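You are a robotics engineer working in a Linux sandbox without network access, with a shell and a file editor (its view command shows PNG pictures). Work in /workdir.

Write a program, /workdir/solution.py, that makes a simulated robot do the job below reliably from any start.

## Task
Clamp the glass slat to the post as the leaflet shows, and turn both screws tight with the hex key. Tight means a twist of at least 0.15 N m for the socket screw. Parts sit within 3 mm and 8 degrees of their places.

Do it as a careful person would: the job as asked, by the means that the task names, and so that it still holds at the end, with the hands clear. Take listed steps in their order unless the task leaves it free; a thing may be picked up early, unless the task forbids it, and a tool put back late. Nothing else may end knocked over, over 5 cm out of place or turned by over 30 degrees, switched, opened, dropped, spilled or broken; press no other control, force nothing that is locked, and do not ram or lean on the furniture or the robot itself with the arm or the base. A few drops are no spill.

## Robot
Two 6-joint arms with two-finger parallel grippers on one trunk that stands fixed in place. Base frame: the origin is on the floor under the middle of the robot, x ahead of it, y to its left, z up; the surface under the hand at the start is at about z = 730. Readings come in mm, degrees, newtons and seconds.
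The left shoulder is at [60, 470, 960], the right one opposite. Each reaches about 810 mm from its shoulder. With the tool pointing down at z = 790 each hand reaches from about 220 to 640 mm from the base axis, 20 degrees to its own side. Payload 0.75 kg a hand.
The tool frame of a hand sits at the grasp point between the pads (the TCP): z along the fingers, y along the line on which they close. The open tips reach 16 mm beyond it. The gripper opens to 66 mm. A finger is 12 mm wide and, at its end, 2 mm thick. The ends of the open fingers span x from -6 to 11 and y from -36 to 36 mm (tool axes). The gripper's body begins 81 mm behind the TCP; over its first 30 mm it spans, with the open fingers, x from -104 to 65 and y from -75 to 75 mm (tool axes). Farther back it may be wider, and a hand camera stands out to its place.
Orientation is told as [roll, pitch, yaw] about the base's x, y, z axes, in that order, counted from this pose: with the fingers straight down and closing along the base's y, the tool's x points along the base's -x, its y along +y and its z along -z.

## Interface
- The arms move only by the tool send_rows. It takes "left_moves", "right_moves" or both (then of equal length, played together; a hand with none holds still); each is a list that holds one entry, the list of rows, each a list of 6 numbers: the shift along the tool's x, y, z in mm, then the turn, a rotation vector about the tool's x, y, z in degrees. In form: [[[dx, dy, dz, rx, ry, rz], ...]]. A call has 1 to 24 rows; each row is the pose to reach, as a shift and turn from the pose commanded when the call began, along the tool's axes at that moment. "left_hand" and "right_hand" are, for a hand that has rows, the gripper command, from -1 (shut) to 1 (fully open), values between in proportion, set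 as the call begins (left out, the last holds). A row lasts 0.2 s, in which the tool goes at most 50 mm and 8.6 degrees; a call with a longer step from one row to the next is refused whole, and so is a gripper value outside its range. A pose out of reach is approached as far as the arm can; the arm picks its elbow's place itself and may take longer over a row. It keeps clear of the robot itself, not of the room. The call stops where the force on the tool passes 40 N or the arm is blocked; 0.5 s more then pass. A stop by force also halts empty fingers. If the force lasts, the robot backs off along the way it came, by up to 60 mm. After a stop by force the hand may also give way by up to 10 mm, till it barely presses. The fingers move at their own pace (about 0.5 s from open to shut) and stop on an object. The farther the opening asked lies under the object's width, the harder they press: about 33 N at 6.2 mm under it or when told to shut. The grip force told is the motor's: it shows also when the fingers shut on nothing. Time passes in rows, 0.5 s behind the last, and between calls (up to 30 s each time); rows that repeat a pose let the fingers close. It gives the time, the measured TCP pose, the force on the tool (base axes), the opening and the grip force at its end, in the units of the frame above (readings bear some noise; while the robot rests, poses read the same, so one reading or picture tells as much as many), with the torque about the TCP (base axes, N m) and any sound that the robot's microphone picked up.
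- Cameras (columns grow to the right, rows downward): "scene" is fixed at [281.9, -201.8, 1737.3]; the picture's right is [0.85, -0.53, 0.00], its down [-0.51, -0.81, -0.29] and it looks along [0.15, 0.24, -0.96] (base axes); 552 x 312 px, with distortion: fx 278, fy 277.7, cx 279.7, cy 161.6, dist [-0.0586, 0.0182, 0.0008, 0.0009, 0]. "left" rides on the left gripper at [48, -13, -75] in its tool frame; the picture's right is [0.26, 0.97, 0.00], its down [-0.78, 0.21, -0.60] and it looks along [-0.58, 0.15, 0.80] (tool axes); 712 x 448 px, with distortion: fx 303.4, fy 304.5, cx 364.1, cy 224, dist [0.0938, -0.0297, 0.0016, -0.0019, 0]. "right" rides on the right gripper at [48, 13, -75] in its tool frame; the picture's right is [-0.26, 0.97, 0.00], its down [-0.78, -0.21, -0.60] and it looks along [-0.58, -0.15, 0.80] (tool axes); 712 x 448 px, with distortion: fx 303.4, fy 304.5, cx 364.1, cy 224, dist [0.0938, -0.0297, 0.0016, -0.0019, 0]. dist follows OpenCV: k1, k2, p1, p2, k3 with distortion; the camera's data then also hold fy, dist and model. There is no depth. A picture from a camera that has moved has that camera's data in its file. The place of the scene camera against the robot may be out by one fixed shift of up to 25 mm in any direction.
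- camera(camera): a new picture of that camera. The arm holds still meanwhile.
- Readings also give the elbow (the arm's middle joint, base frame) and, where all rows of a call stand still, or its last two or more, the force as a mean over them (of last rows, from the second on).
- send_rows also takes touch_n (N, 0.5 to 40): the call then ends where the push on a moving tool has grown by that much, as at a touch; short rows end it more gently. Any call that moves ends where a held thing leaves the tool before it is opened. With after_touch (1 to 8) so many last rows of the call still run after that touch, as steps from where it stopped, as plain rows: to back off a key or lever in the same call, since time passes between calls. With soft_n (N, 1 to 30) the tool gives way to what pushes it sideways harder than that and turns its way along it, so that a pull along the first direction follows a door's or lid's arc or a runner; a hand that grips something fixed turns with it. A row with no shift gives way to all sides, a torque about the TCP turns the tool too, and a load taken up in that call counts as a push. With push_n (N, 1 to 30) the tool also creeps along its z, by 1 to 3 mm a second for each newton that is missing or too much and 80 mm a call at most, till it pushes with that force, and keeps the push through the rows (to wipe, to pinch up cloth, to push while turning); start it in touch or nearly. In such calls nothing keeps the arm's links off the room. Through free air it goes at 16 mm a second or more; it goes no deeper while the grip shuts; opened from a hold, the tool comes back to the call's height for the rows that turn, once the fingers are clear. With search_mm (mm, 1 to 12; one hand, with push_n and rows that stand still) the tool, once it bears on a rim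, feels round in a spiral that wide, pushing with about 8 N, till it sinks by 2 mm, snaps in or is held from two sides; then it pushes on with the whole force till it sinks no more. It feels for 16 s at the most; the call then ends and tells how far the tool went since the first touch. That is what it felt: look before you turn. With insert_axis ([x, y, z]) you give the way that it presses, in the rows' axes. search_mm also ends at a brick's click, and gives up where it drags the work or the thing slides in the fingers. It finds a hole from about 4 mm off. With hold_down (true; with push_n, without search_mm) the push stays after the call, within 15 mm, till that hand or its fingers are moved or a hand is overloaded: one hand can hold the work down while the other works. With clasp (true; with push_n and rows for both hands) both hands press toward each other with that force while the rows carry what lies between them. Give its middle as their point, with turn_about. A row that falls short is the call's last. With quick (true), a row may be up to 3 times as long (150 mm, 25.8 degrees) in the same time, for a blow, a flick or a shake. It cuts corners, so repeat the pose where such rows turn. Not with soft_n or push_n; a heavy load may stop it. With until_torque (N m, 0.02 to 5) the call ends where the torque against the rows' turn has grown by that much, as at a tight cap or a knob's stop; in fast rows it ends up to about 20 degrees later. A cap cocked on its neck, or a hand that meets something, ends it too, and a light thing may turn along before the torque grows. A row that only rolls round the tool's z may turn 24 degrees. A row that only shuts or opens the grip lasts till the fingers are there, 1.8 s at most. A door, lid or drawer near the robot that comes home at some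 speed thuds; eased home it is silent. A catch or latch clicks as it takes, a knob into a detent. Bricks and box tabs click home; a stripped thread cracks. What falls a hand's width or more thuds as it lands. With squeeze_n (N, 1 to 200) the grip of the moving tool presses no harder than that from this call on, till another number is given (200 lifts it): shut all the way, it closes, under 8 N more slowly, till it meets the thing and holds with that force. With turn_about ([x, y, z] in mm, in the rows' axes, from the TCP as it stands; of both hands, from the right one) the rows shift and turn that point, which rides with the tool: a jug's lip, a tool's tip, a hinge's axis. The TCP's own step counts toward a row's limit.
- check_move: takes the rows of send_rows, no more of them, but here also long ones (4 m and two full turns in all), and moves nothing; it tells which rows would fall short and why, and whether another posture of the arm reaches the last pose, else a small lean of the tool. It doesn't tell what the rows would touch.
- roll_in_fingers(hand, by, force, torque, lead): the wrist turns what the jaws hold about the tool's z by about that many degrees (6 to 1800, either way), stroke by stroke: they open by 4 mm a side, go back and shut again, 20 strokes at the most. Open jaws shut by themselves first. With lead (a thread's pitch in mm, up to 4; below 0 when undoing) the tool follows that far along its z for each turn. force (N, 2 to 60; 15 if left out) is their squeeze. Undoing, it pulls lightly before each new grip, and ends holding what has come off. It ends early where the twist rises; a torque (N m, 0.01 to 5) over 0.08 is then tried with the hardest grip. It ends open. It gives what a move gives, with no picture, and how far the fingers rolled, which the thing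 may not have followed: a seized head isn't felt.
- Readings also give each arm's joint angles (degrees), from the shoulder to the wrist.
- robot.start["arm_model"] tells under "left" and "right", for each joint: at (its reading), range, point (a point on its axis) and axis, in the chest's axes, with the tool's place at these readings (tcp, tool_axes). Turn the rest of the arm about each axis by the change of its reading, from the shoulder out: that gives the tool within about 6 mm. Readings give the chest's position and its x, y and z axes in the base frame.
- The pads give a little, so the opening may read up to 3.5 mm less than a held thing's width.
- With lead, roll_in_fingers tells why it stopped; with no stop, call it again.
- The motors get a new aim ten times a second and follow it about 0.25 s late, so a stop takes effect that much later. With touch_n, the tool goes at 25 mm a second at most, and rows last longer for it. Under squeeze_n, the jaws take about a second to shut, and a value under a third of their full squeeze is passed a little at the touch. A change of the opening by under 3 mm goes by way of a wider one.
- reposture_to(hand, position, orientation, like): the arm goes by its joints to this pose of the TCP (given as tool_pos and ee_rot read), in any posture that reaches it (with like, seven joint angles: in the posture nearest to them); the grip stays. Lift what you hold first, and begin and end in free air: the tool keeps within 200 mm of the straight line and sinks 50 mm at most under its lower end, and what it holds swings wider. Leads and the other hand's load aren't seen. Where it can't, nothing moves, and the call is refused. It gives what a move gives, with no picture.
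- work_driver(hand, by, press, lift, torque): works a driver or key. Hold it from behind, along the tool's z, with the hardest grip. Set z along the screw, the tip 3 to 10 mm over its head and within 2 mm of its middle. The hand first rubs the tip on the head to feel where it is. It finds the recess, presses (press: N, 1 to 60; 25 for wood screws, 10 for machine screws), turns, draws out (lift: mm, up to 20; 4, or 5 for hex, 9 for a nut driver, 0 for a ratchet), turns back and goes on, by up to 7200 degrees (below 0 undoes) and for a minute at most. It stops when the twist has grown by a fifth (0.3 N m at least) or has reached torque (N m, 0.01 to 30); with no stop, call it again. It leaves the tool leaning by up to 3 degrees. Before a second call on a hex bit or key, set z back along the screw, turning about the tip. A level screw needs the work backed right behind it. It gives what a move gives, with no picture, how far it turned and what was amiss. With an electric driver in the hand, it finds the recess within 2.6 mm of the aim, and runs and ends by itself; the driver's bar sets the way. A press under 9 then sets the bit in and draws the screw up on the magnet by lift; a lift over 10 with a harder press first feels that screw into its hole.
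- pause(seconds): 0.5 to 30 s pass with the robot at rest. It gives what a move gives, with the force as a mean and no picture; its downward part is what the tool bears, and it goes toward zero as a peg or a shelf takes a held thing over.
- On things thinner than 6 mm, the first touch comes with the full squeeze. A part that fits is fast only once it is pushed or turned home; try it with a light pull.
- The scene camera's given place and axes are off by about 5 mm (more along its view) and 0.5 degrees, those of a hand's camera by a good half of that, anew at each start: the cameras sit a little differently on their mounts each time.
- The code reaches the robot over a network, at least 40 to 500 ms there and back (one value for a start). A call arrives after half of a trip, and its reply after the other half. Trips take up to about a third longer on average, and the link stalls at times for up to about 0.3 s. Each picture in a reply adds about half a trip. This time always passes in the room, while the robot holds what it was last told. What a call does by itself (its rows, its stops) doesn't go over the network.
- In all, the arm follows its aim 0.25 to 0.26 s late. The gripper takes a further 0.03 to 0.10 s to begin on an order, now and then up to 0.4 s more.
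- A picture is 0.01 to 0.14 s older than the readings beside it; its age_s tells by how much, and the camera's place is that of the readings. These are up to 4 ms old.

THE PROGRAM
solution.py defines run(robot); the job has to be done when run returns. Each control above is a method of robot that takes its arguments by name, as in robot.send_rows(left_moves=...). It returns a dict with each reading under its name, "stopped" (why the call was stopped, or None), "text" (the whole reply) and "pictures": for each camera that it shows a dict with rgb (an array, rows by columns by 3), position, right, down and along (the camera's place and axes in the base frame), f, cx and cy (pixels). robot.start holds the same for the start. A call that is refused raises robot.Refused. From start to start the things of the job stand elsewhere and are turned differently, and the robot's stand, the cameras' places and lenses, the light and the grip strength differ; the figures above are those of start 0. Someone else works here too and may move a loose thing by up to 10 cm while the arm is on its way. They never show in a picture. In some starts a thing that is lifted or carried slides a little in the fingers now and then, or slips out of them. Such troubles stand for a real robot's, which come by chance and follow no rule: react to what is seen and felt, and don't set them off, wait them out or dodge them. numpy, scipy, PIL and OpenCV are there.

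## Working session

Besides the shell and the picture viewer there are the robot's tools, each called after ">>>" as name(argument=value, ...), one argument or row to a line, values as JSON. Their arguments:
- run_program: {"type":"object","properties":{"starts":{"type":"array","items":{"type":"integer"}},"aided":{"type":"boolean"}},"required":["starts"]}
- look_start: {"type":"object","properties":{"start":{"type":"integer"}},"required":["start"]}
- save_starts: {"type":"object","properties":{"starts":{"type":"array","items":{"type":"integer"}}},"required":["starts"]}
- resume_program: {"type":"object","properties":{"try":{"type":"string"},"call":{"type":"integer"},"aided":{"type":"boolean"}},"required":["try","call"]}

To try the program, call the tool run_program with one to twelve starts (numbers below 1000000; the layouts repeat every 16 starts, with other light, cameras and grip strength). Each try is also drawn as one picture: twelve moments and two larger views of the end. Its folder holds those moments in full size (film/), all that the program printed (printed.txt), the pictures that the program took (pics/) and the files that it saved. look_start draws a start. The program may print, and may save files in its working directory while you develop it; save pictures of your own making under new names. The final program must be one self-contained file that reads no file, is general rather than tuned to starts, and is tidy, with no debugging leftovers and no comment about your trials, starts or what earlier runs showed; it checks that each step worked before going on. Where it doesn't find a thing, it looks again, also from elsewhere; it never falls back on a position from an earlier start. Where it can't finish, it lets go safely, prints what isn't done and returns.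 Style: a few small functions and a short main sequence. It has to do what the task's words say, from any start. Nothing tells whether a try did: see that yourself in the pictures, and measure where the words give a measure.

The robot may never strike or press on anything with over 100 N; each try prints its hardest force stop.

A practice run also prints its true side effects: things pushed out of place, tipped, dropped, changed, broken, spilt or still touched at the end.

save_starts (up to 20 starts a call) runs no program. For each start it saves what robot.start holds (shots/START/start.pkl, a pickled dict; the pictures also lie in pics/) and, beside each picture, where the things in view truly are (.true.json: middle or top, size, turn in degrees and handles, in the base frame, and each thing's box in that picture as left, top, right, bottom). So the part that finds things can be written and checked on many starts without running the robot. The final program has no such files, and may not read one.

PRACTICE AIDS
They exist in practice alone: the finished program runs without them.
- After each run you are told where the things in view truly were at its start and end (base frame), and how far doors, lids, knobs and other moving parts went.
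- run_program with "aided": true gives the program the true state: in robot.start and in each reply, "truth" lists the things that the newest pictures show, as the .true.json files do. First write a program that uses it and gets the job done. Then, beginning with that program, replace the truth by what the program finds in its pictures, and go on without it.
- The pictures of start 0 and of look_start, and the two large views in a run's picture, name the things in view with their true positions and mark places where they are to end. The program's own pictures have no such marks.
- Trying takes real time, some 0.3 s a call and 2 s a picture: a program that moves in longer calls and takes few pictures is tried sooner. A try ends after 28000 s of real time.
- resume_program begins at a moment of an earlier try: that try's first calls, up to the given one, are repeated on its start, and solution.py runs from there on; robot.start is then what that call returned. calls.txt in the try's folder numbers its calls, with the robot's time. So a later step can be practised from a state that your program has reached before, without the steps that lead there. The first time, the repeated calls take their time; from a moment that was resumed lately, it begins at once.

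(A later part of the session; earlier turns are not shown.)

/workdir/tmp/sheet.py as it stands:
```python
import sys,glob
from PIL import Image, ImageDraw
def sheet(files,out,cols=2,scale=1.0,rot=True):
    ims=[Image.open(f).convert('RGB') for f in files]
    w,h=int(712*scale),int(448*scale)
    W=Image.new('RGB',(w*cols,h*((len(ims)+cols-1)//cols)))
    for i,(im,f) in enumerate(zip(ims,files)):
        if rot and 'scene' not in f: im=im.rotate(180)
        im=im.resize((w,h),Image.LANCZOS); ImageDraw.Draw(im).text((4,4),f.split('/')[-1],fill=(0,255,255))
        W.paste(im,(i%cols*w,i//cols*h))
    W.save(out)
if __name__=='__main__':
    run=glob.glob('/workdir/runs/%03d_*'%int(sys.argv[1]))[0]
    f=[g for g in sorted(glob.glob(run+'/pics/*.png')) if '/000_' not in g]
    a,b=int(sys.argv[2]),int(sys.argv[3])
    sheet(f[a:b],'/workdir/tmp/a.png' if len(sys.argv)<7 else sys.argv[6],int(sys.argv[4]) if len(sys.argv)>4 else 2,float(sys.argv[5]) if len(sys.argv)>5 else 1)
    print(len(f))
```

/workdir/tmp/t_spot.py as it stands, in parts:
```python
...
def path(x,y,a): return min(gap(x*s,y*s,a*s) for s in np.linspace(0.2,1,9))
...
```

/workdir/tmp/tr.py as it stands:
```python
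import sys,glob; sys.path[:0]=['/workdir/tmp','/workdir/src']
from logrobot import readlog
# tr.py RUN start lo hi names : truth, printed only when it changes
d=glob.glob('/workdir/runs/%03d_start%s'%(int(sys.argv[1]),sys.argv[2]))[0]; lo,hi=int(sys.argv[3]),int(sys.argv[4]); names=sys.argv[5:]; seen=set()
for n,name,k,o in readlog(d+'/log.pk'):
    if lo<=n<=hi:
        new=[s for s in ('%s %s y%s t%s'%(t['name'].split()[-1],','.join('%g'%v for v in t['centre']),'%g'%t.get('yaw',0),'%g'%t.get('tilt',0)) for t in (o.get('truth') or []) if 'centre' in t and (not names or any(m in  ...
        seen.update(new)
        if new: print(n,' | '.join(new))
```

View /workdir/tmp/s.png

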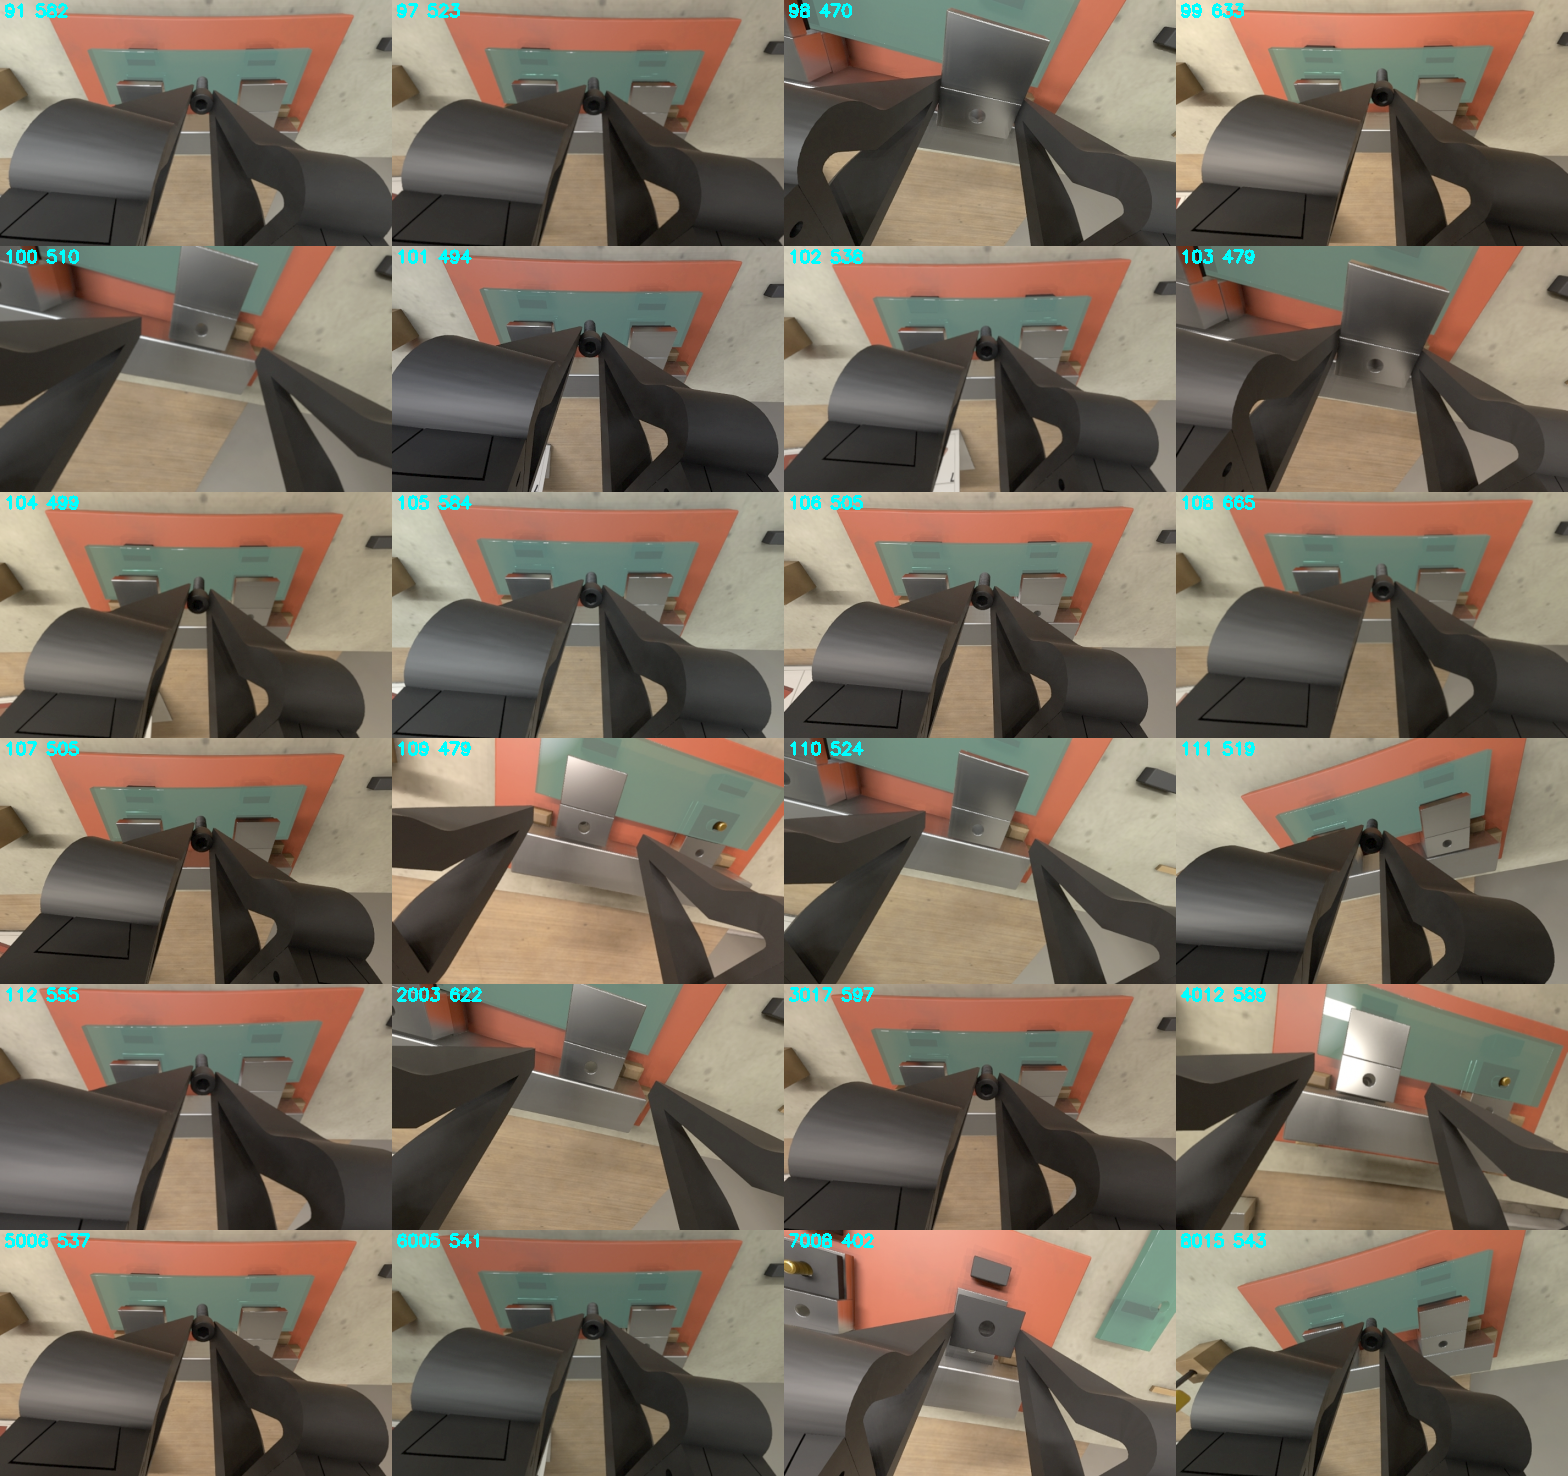

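```bash
cd /workdir; cat > tmp/glassed.py <<'E'
import sys,glob,cv2,numpy as np,os,json
tiles=[]
for run in (56,57):
  for d in sorted(glob.glob(f'runs/{run:03d}_start*'),key=lambda d:int(d.split('start')[1])):
    fs=sorted(glob.glob(d+'/pics/*_left.png'),key=lambda f:int(os.path.basename(f).split('_')[0])); got=[]
    for f in fs:
        if not 330<int(os.path.basename(f).split('_')[0])<620: continue
        im=cv2.imread(f); b,g,r=[im[...,i].astype(float) for i in range(3)]
        green=((g>1.04*r)&(g>30)); yellow=((r>1.7*b)&(g>0.66*r)&(g<1.0*r)&(r>40)).astype(np.uint8)
        n,l,st,c=cv2.connectedComponentsWithStats(cv2.dilate(yellow,np.ones((5,5)))); dens=cv2.blur(green.astype(np.float32),(41,41))
        pins=[c[k] for k in range(1,n) if 50<st[k,4]<900 and dens[int(c[k][1]),int(c[k][0])]>0.4]
        if len(pins)>=2 and np.ptp(np.array(pins),axis=0).max()>100: got.append((f,np.mean(pins,0)))
    if not got: print('none',d); continue
    f,c=got[-1]; t=cv2.getRectSubPix(cv2.imread(f),(390,230),tuple(map(float,c))); t=(255*(t/255.)**0.8).astype(np.uint8)
    cv2.putText(t,d.split('start')[1]+' '+os.path.basename(f)[:-9],(4,16),0,.55,(255,255,0),2); tiles.append(t)
while len(tiles)%4: tiles.append(0*tiles[0])
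cv2.imwrite('tmp/s.png',np.vstack([np.hstack(tiles[i:i+4]) for i in range(0,len(tiles),4)]))
E
python3 tmp/glassed.py
```

```text
(no output)
```

View /workdir/tmp/s.png

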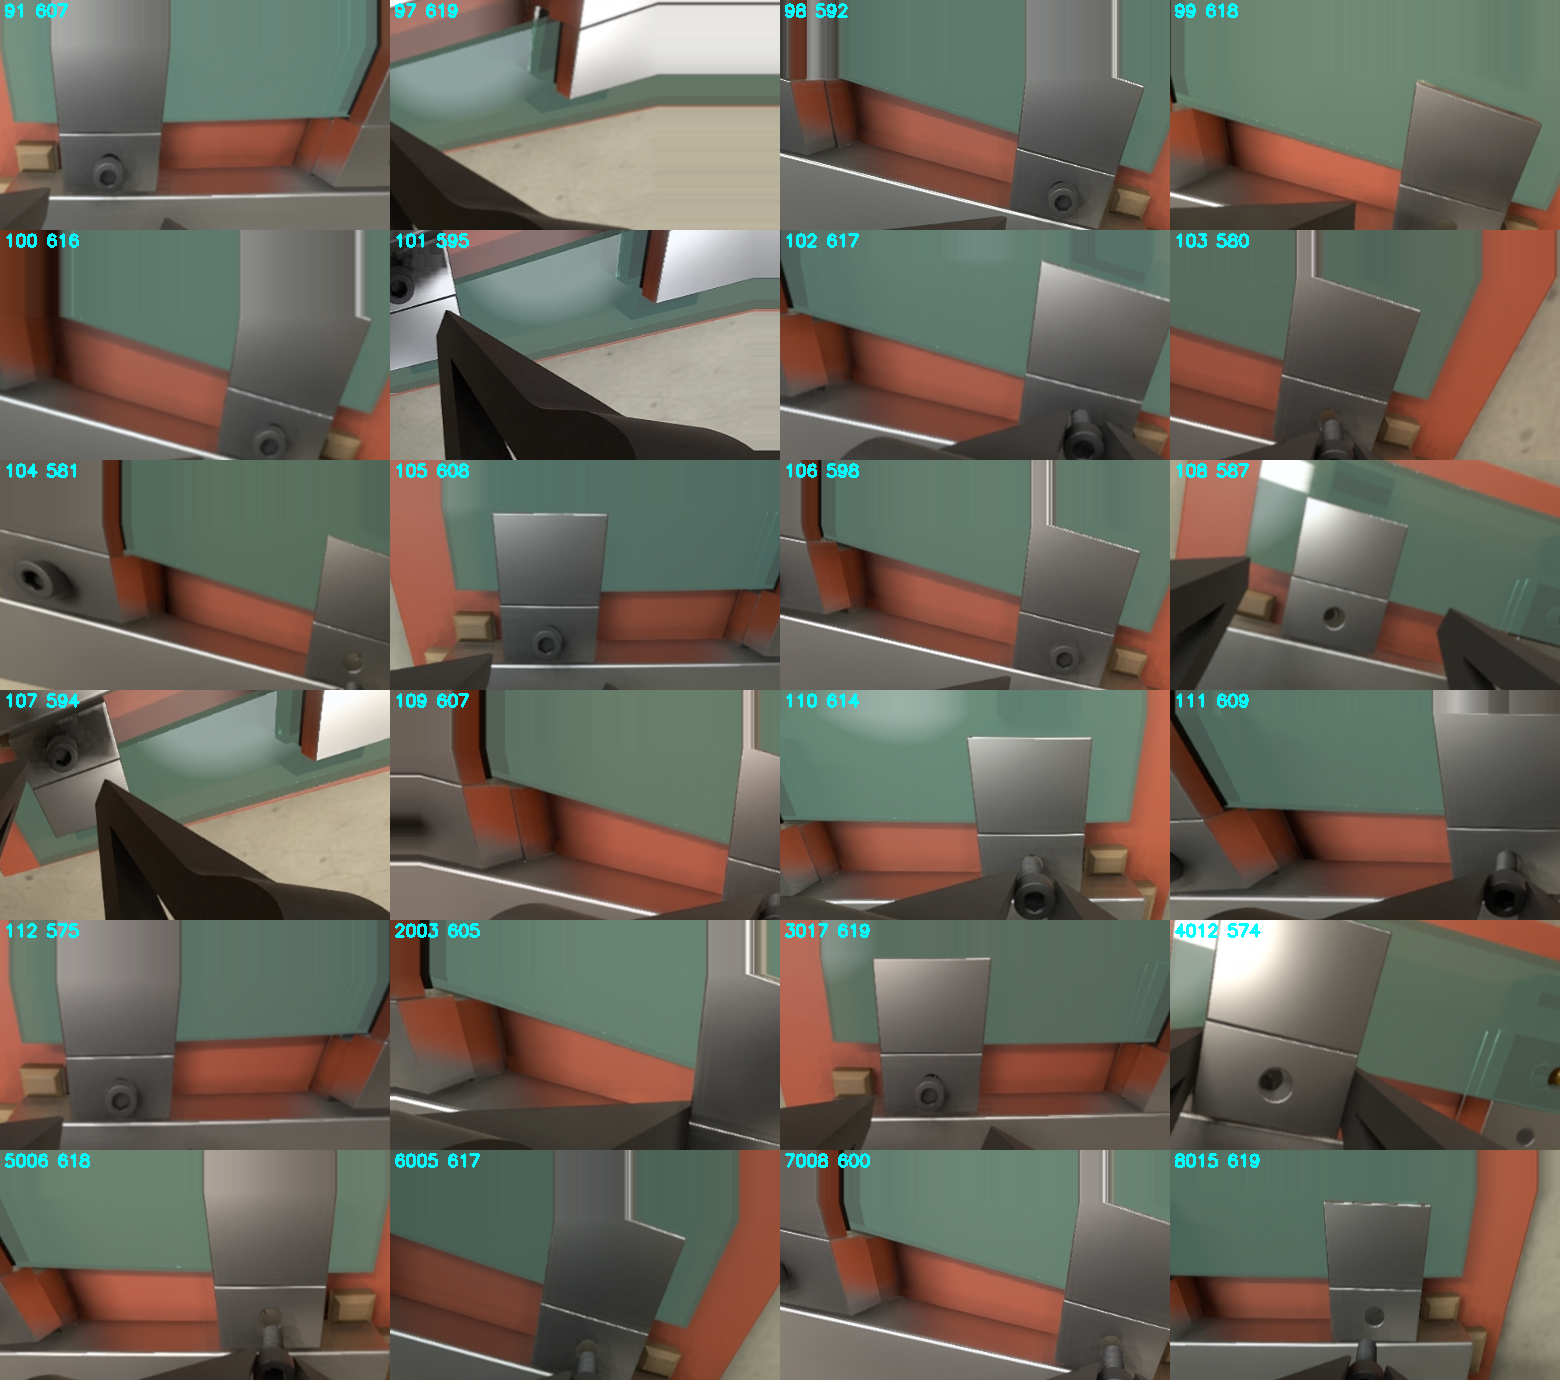

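```bash
cd /workdir; sed -i 's/yellow=((r>1.7\*b)&(g>0.66\*r)&(g<1.0\*r)&(r>40)).astype(np.uint8)/yellow=cv2.morphologyEx(((g>1.65*b)\&(g>0.6*r)\&(g<1.0*r)\&(r>35)).astype(np.uint8),cv2.MORPH_OPEN,np.ones((3,3)))/; s/>0.4\]/>0.6]/' tmp/glassed.py; python3 tmp/glassed.py
```

```text
none runs/056_start91
none runs/056_start97
none runs/056_start98
none runs/056_start99
none runs/056_start100
none runs/056_start101
none runs/056_start102
none runs/056_start103
none runs/056_start104
none runs/056_start105
none runs/056_start106
none runs/056_start108
none runs/057_start107
none runs/057_start109
none runs/057_start110
none runs/057_start111
none runs/057_start112
none runs/057_start2003
none runs/057_start3017
none runs/057_start4012
none runs/057_start5006
none runs/057_start6005
none runs/057_start7008
none runs/057_start8015Traceback (most recent call last):
  File "/workdir/tmp/glassed.py", line 17, in <module>
    cv2.imwrite('tmp/s.png',np.vstack([np.hstack(tiles[i:i+4]) for i in range(0,len(tiles),4)]))
                            ~~~~~~~~~^^^^^^^^^^^^^^^^^^^^^^^^^^^^^^^^^^^^^^^^^^^^^^^^^^^^^^^^^^
    return _nx.concatenate(arrs, 0, dtype=dtype, casting=casting)
           ~~~~~~~~~~~~~~~^^^^^^^^^^^^^^^^^^^^^^^^^^^^^^^^^^^^^^^
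ValueError: need at least one array to concatenate
```

View /workdir/tmp/s.png

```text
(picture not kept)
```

```bash
cd /workdir; python3 - <<'E'
import sys; sys.path[:0]=['tmp']
from sheet import sheet
sheet([f'runs/057_start7008/pics/{n}_left.png' for n in (352,384,418,420,432,434,442,445,448,463,465,476)],'tmp/s2.png',3,0.68)
E
```

```text
(no output)
```

View /workdir/tmp/s2.png

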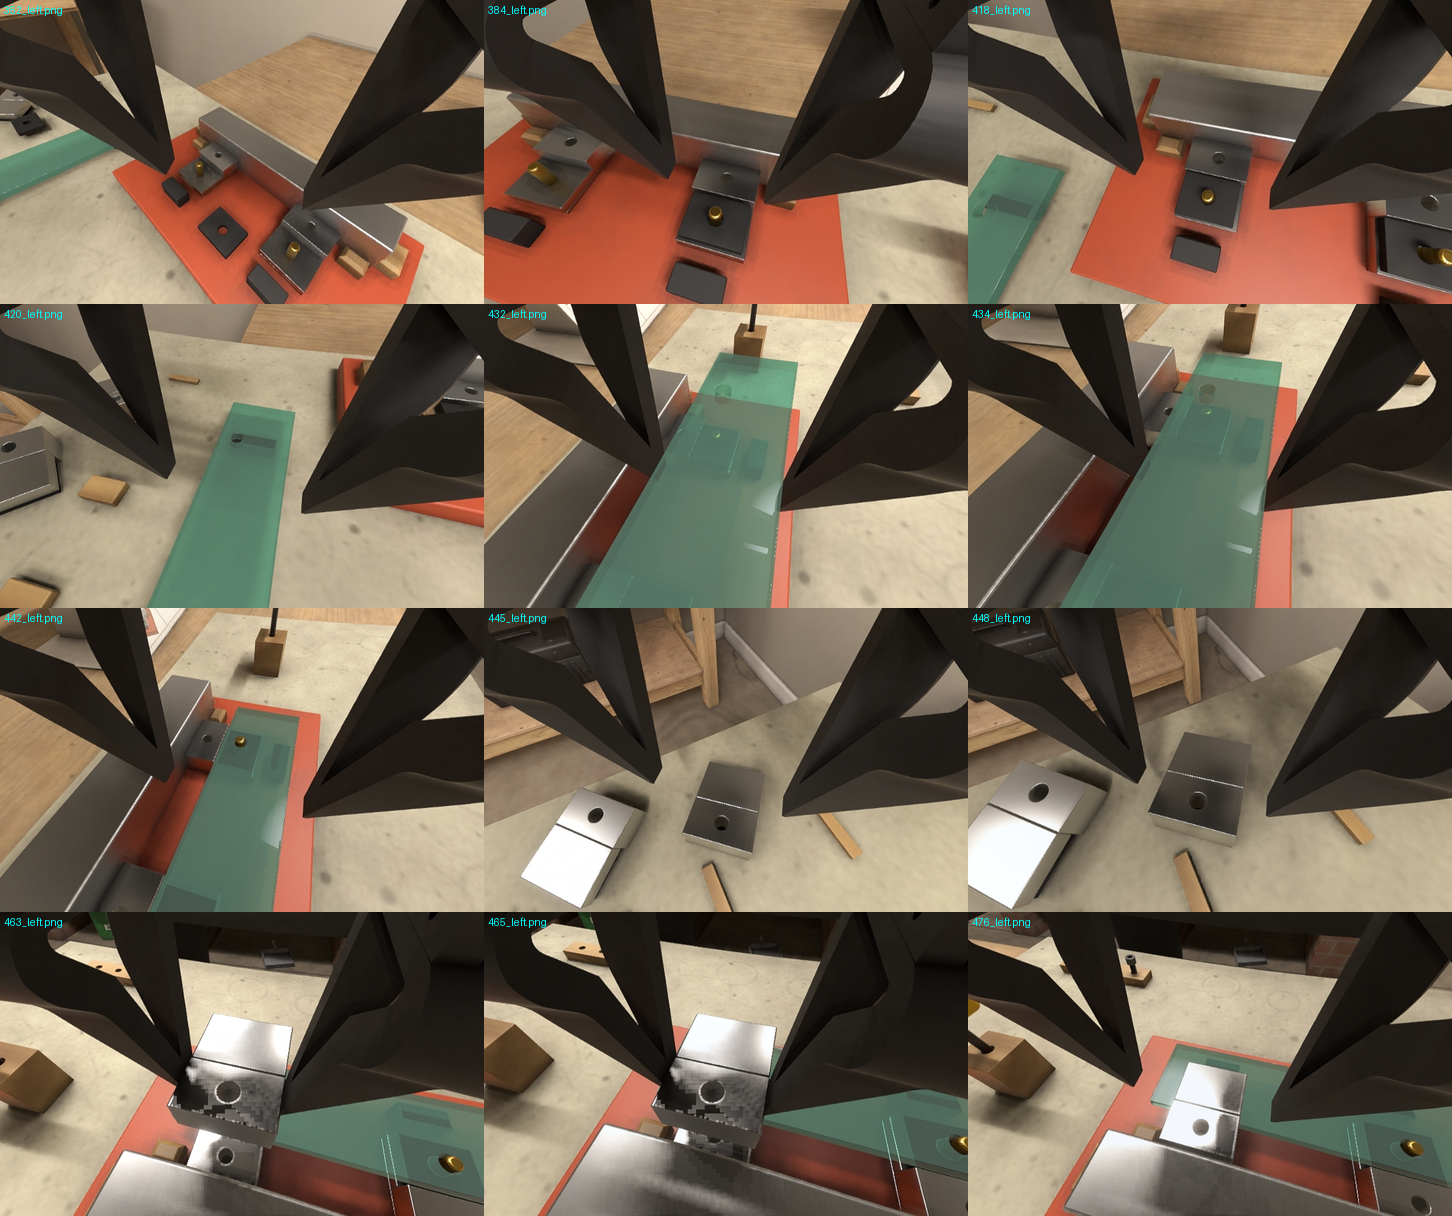

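```bash
cd /workdir; python3 - <<'E'
import glob,cv2,numpy as np,os
tiles=[]
num=lambda f:int(os.path.basename(f).split('_')[0])
for run in (56,57):
  for d in sorted(glob.glob(f'runs/{run:03d}_start*'),key=lambda d:int(d.split('start')[1])):
    last=None
    for f in sorted(glob.glob(d+'/pics/*_left.png'),key=num):
        if num(f)<300: continue
        im=cv2.imread(f); b,g,r=[im[::4,::4,i].astype(float) for i in range(3)]
        if ((g>1.1*r)&(g>40)).mean()>0.13 and last: break
        if ((r>1.5*g)&(r>1.6*b)&(r>60)).mean()>0.1: last=f
    t=cv2.resize(cv2.imread(last)[::-1,::-1],(392,246),interpolation=cv2.INTER_AREA); t=(255*(t/255.)**0.7).astype(np.uint8)
    cv2.putText(t,d.split('start')[1]+' '+str(num(last)),(4,16),0,.55,(255,255,0),2); tiles.append(t)
cv2.imwrite('tmp/s3.png',np.vstack([np.hstack(tiles[i:i+4]) for i in range(0,len(tiles),4)]))
E
```

```text
(no output)
```

View /workdir/tmp/s3.png

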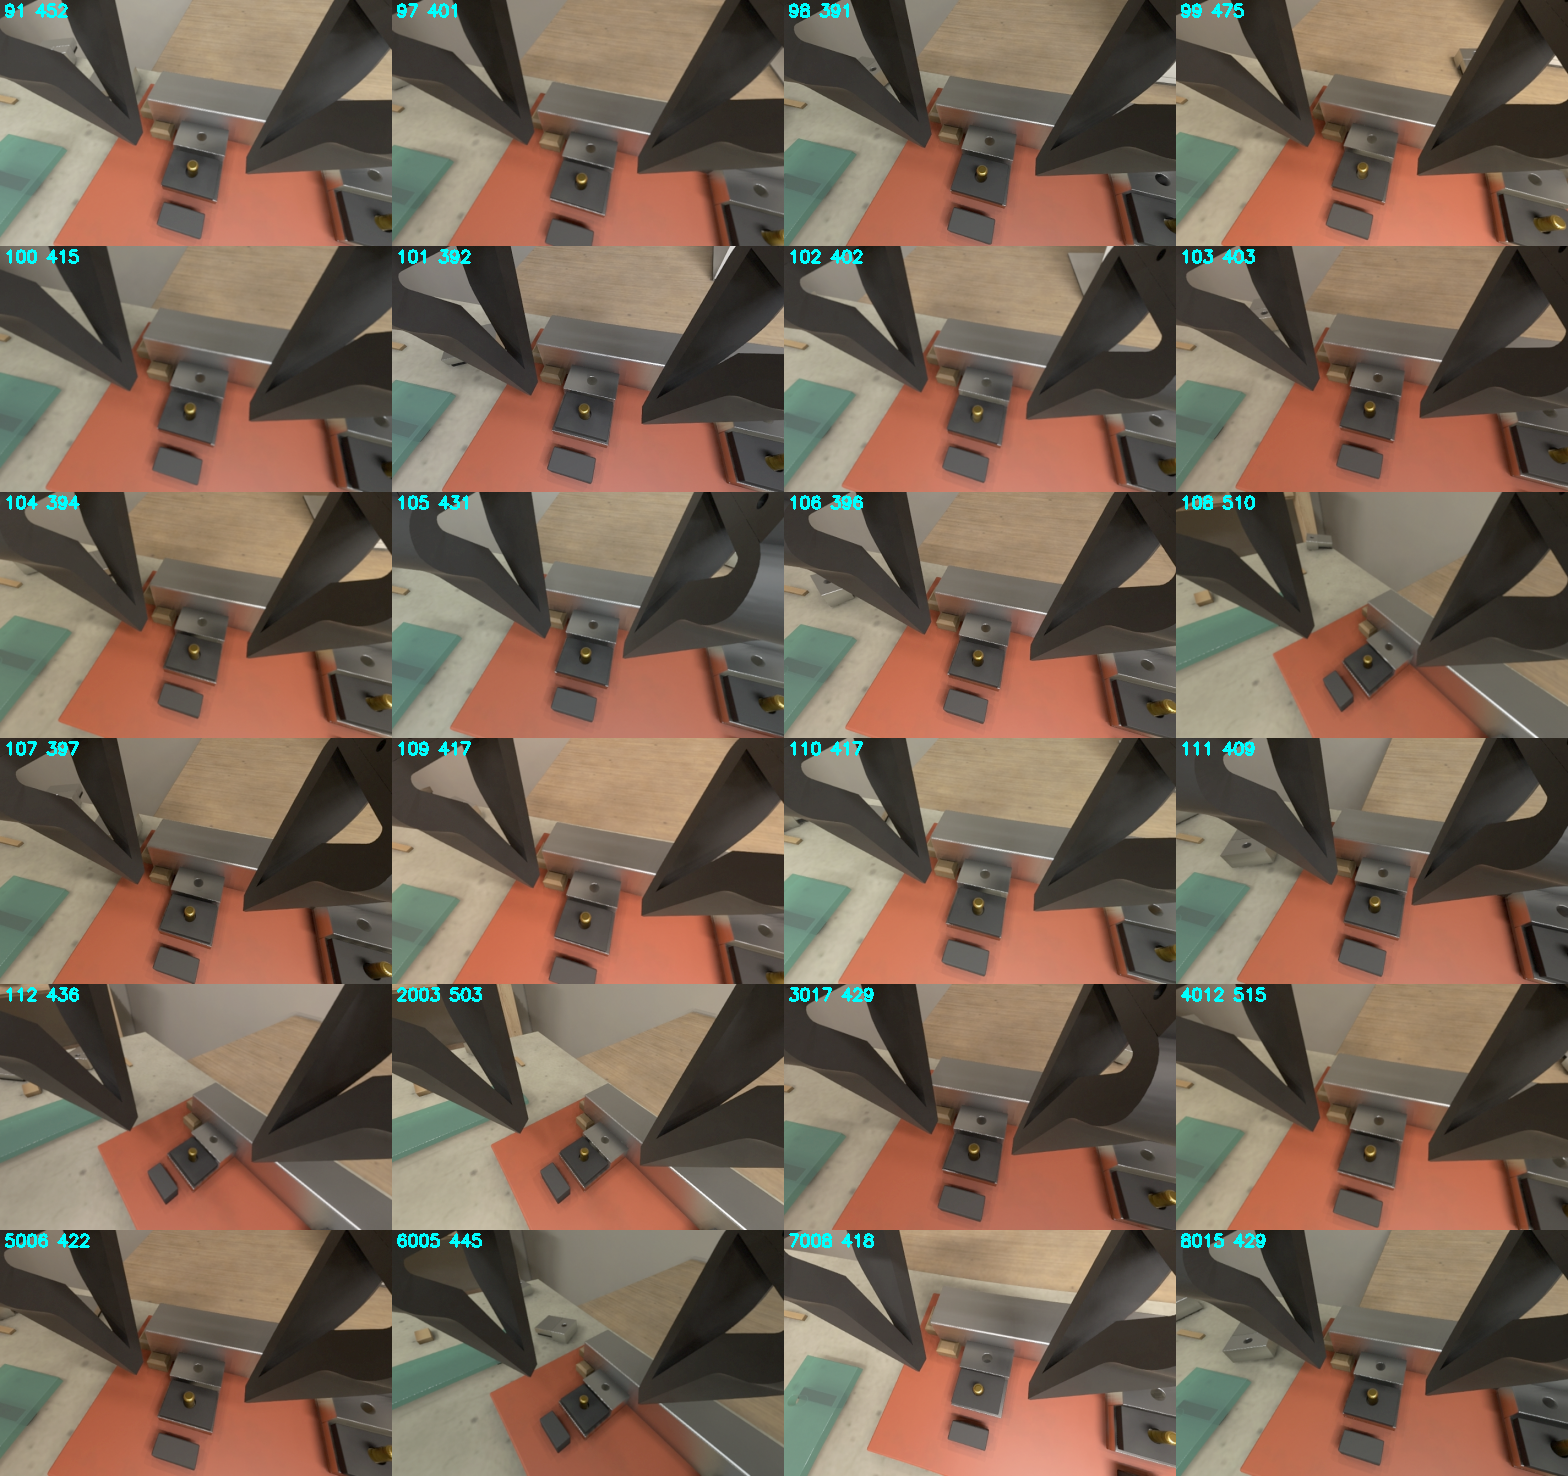

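```bash
cd /workdir; for s in 80 81 87 88 89 90 92 93 94 95 96; do echo "$s: $(python3 tmp/tr.py 55 $s 0 2000 pad | tail -2 | tr '\n' ';')"; done; echo; grep -h Setback runs/05[67]_start*/printed.txt | cut -c1-70 | sort | uniq -c; grep -ho "0\.[0-9]* N m" runs/05[67]_start*/printed.txt | sort | sed -n '1p;$p;$='; cmp solution.py runs/057_start8015/solution.py && echo same
```

```text
80: 742 pad 515,78,773 y-91 t0 | pad 515,-47,773 y-90 t0;743 pad 514,72,773 y-91 t0 | pad 515,-52,773 y-90 t0;
81: 800 pad 519,41,773 y-91 t0 | pad 517,-82,773 y-89 t0;801 pad 518,24,773 y-91 t0 | pad 517,-100,773 y-89 t0;
87: 987 pad 514,23,773 y-91 t0 | pad 514,-101,773 y-90 t0;990 pad 514,22,773 y-91 t0;
88: 772 pad 567,-29,773 y-91 t0 | pad 568,94,773 y-91 t0;773 pad 567,-51,773 y-90 t0 | pad 567,72,773 y-90 t0;
89: 860 pad 564,45,773 y-90 t0 | pad 564,-79,773 y-90 t0;861 pad 564,25,773 y-90 t0 | pad 565,-99,773 y-89 t0;
90: 801 pad 517,45,773 y-91 t0 | pad 515,-80,773 y-90 t0;802 pad 517,26,773 y-91 t0 | pad 515,-98,773 y-90 t0;
92: 844 pad 566,-151,773 y-90 t0;845 pad 566,-28,773 y-90 t0;
93: 832 pad 565,25,773 y-90 t0 | pad 565,-98,773 y-90 t0;833 pad 565,24,773 y-90 t0 | pad 565,-100,773 y-90 t0;
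94: 809 pad 563,96,773 y-90 t0 | pad 562,-28,773 y-90 t0;810 pad 563,76,773 y-90 t0 | pad 563,-48,773 y-90 t0;
95: 1099 pad 516,-68,773 y-91 t0 | pad 514,-191,773 y89 t0;1100 pad 514,-192,773 y89 t0;
96: 759 pad 515,75,773 y-90 t0 | pad 516,-48,773 y-89 t0;762 pad 516,-49,773 y-89 t0;

      8 Setback with the cover: no grip serves to fit the cover.
      2 Setback with the key: the key has shifted in the fingers.
      1 Setback with the pad: stopped in row 16 (left hand): the held thing le
0.30 N m
0.51 N m
48
same
```

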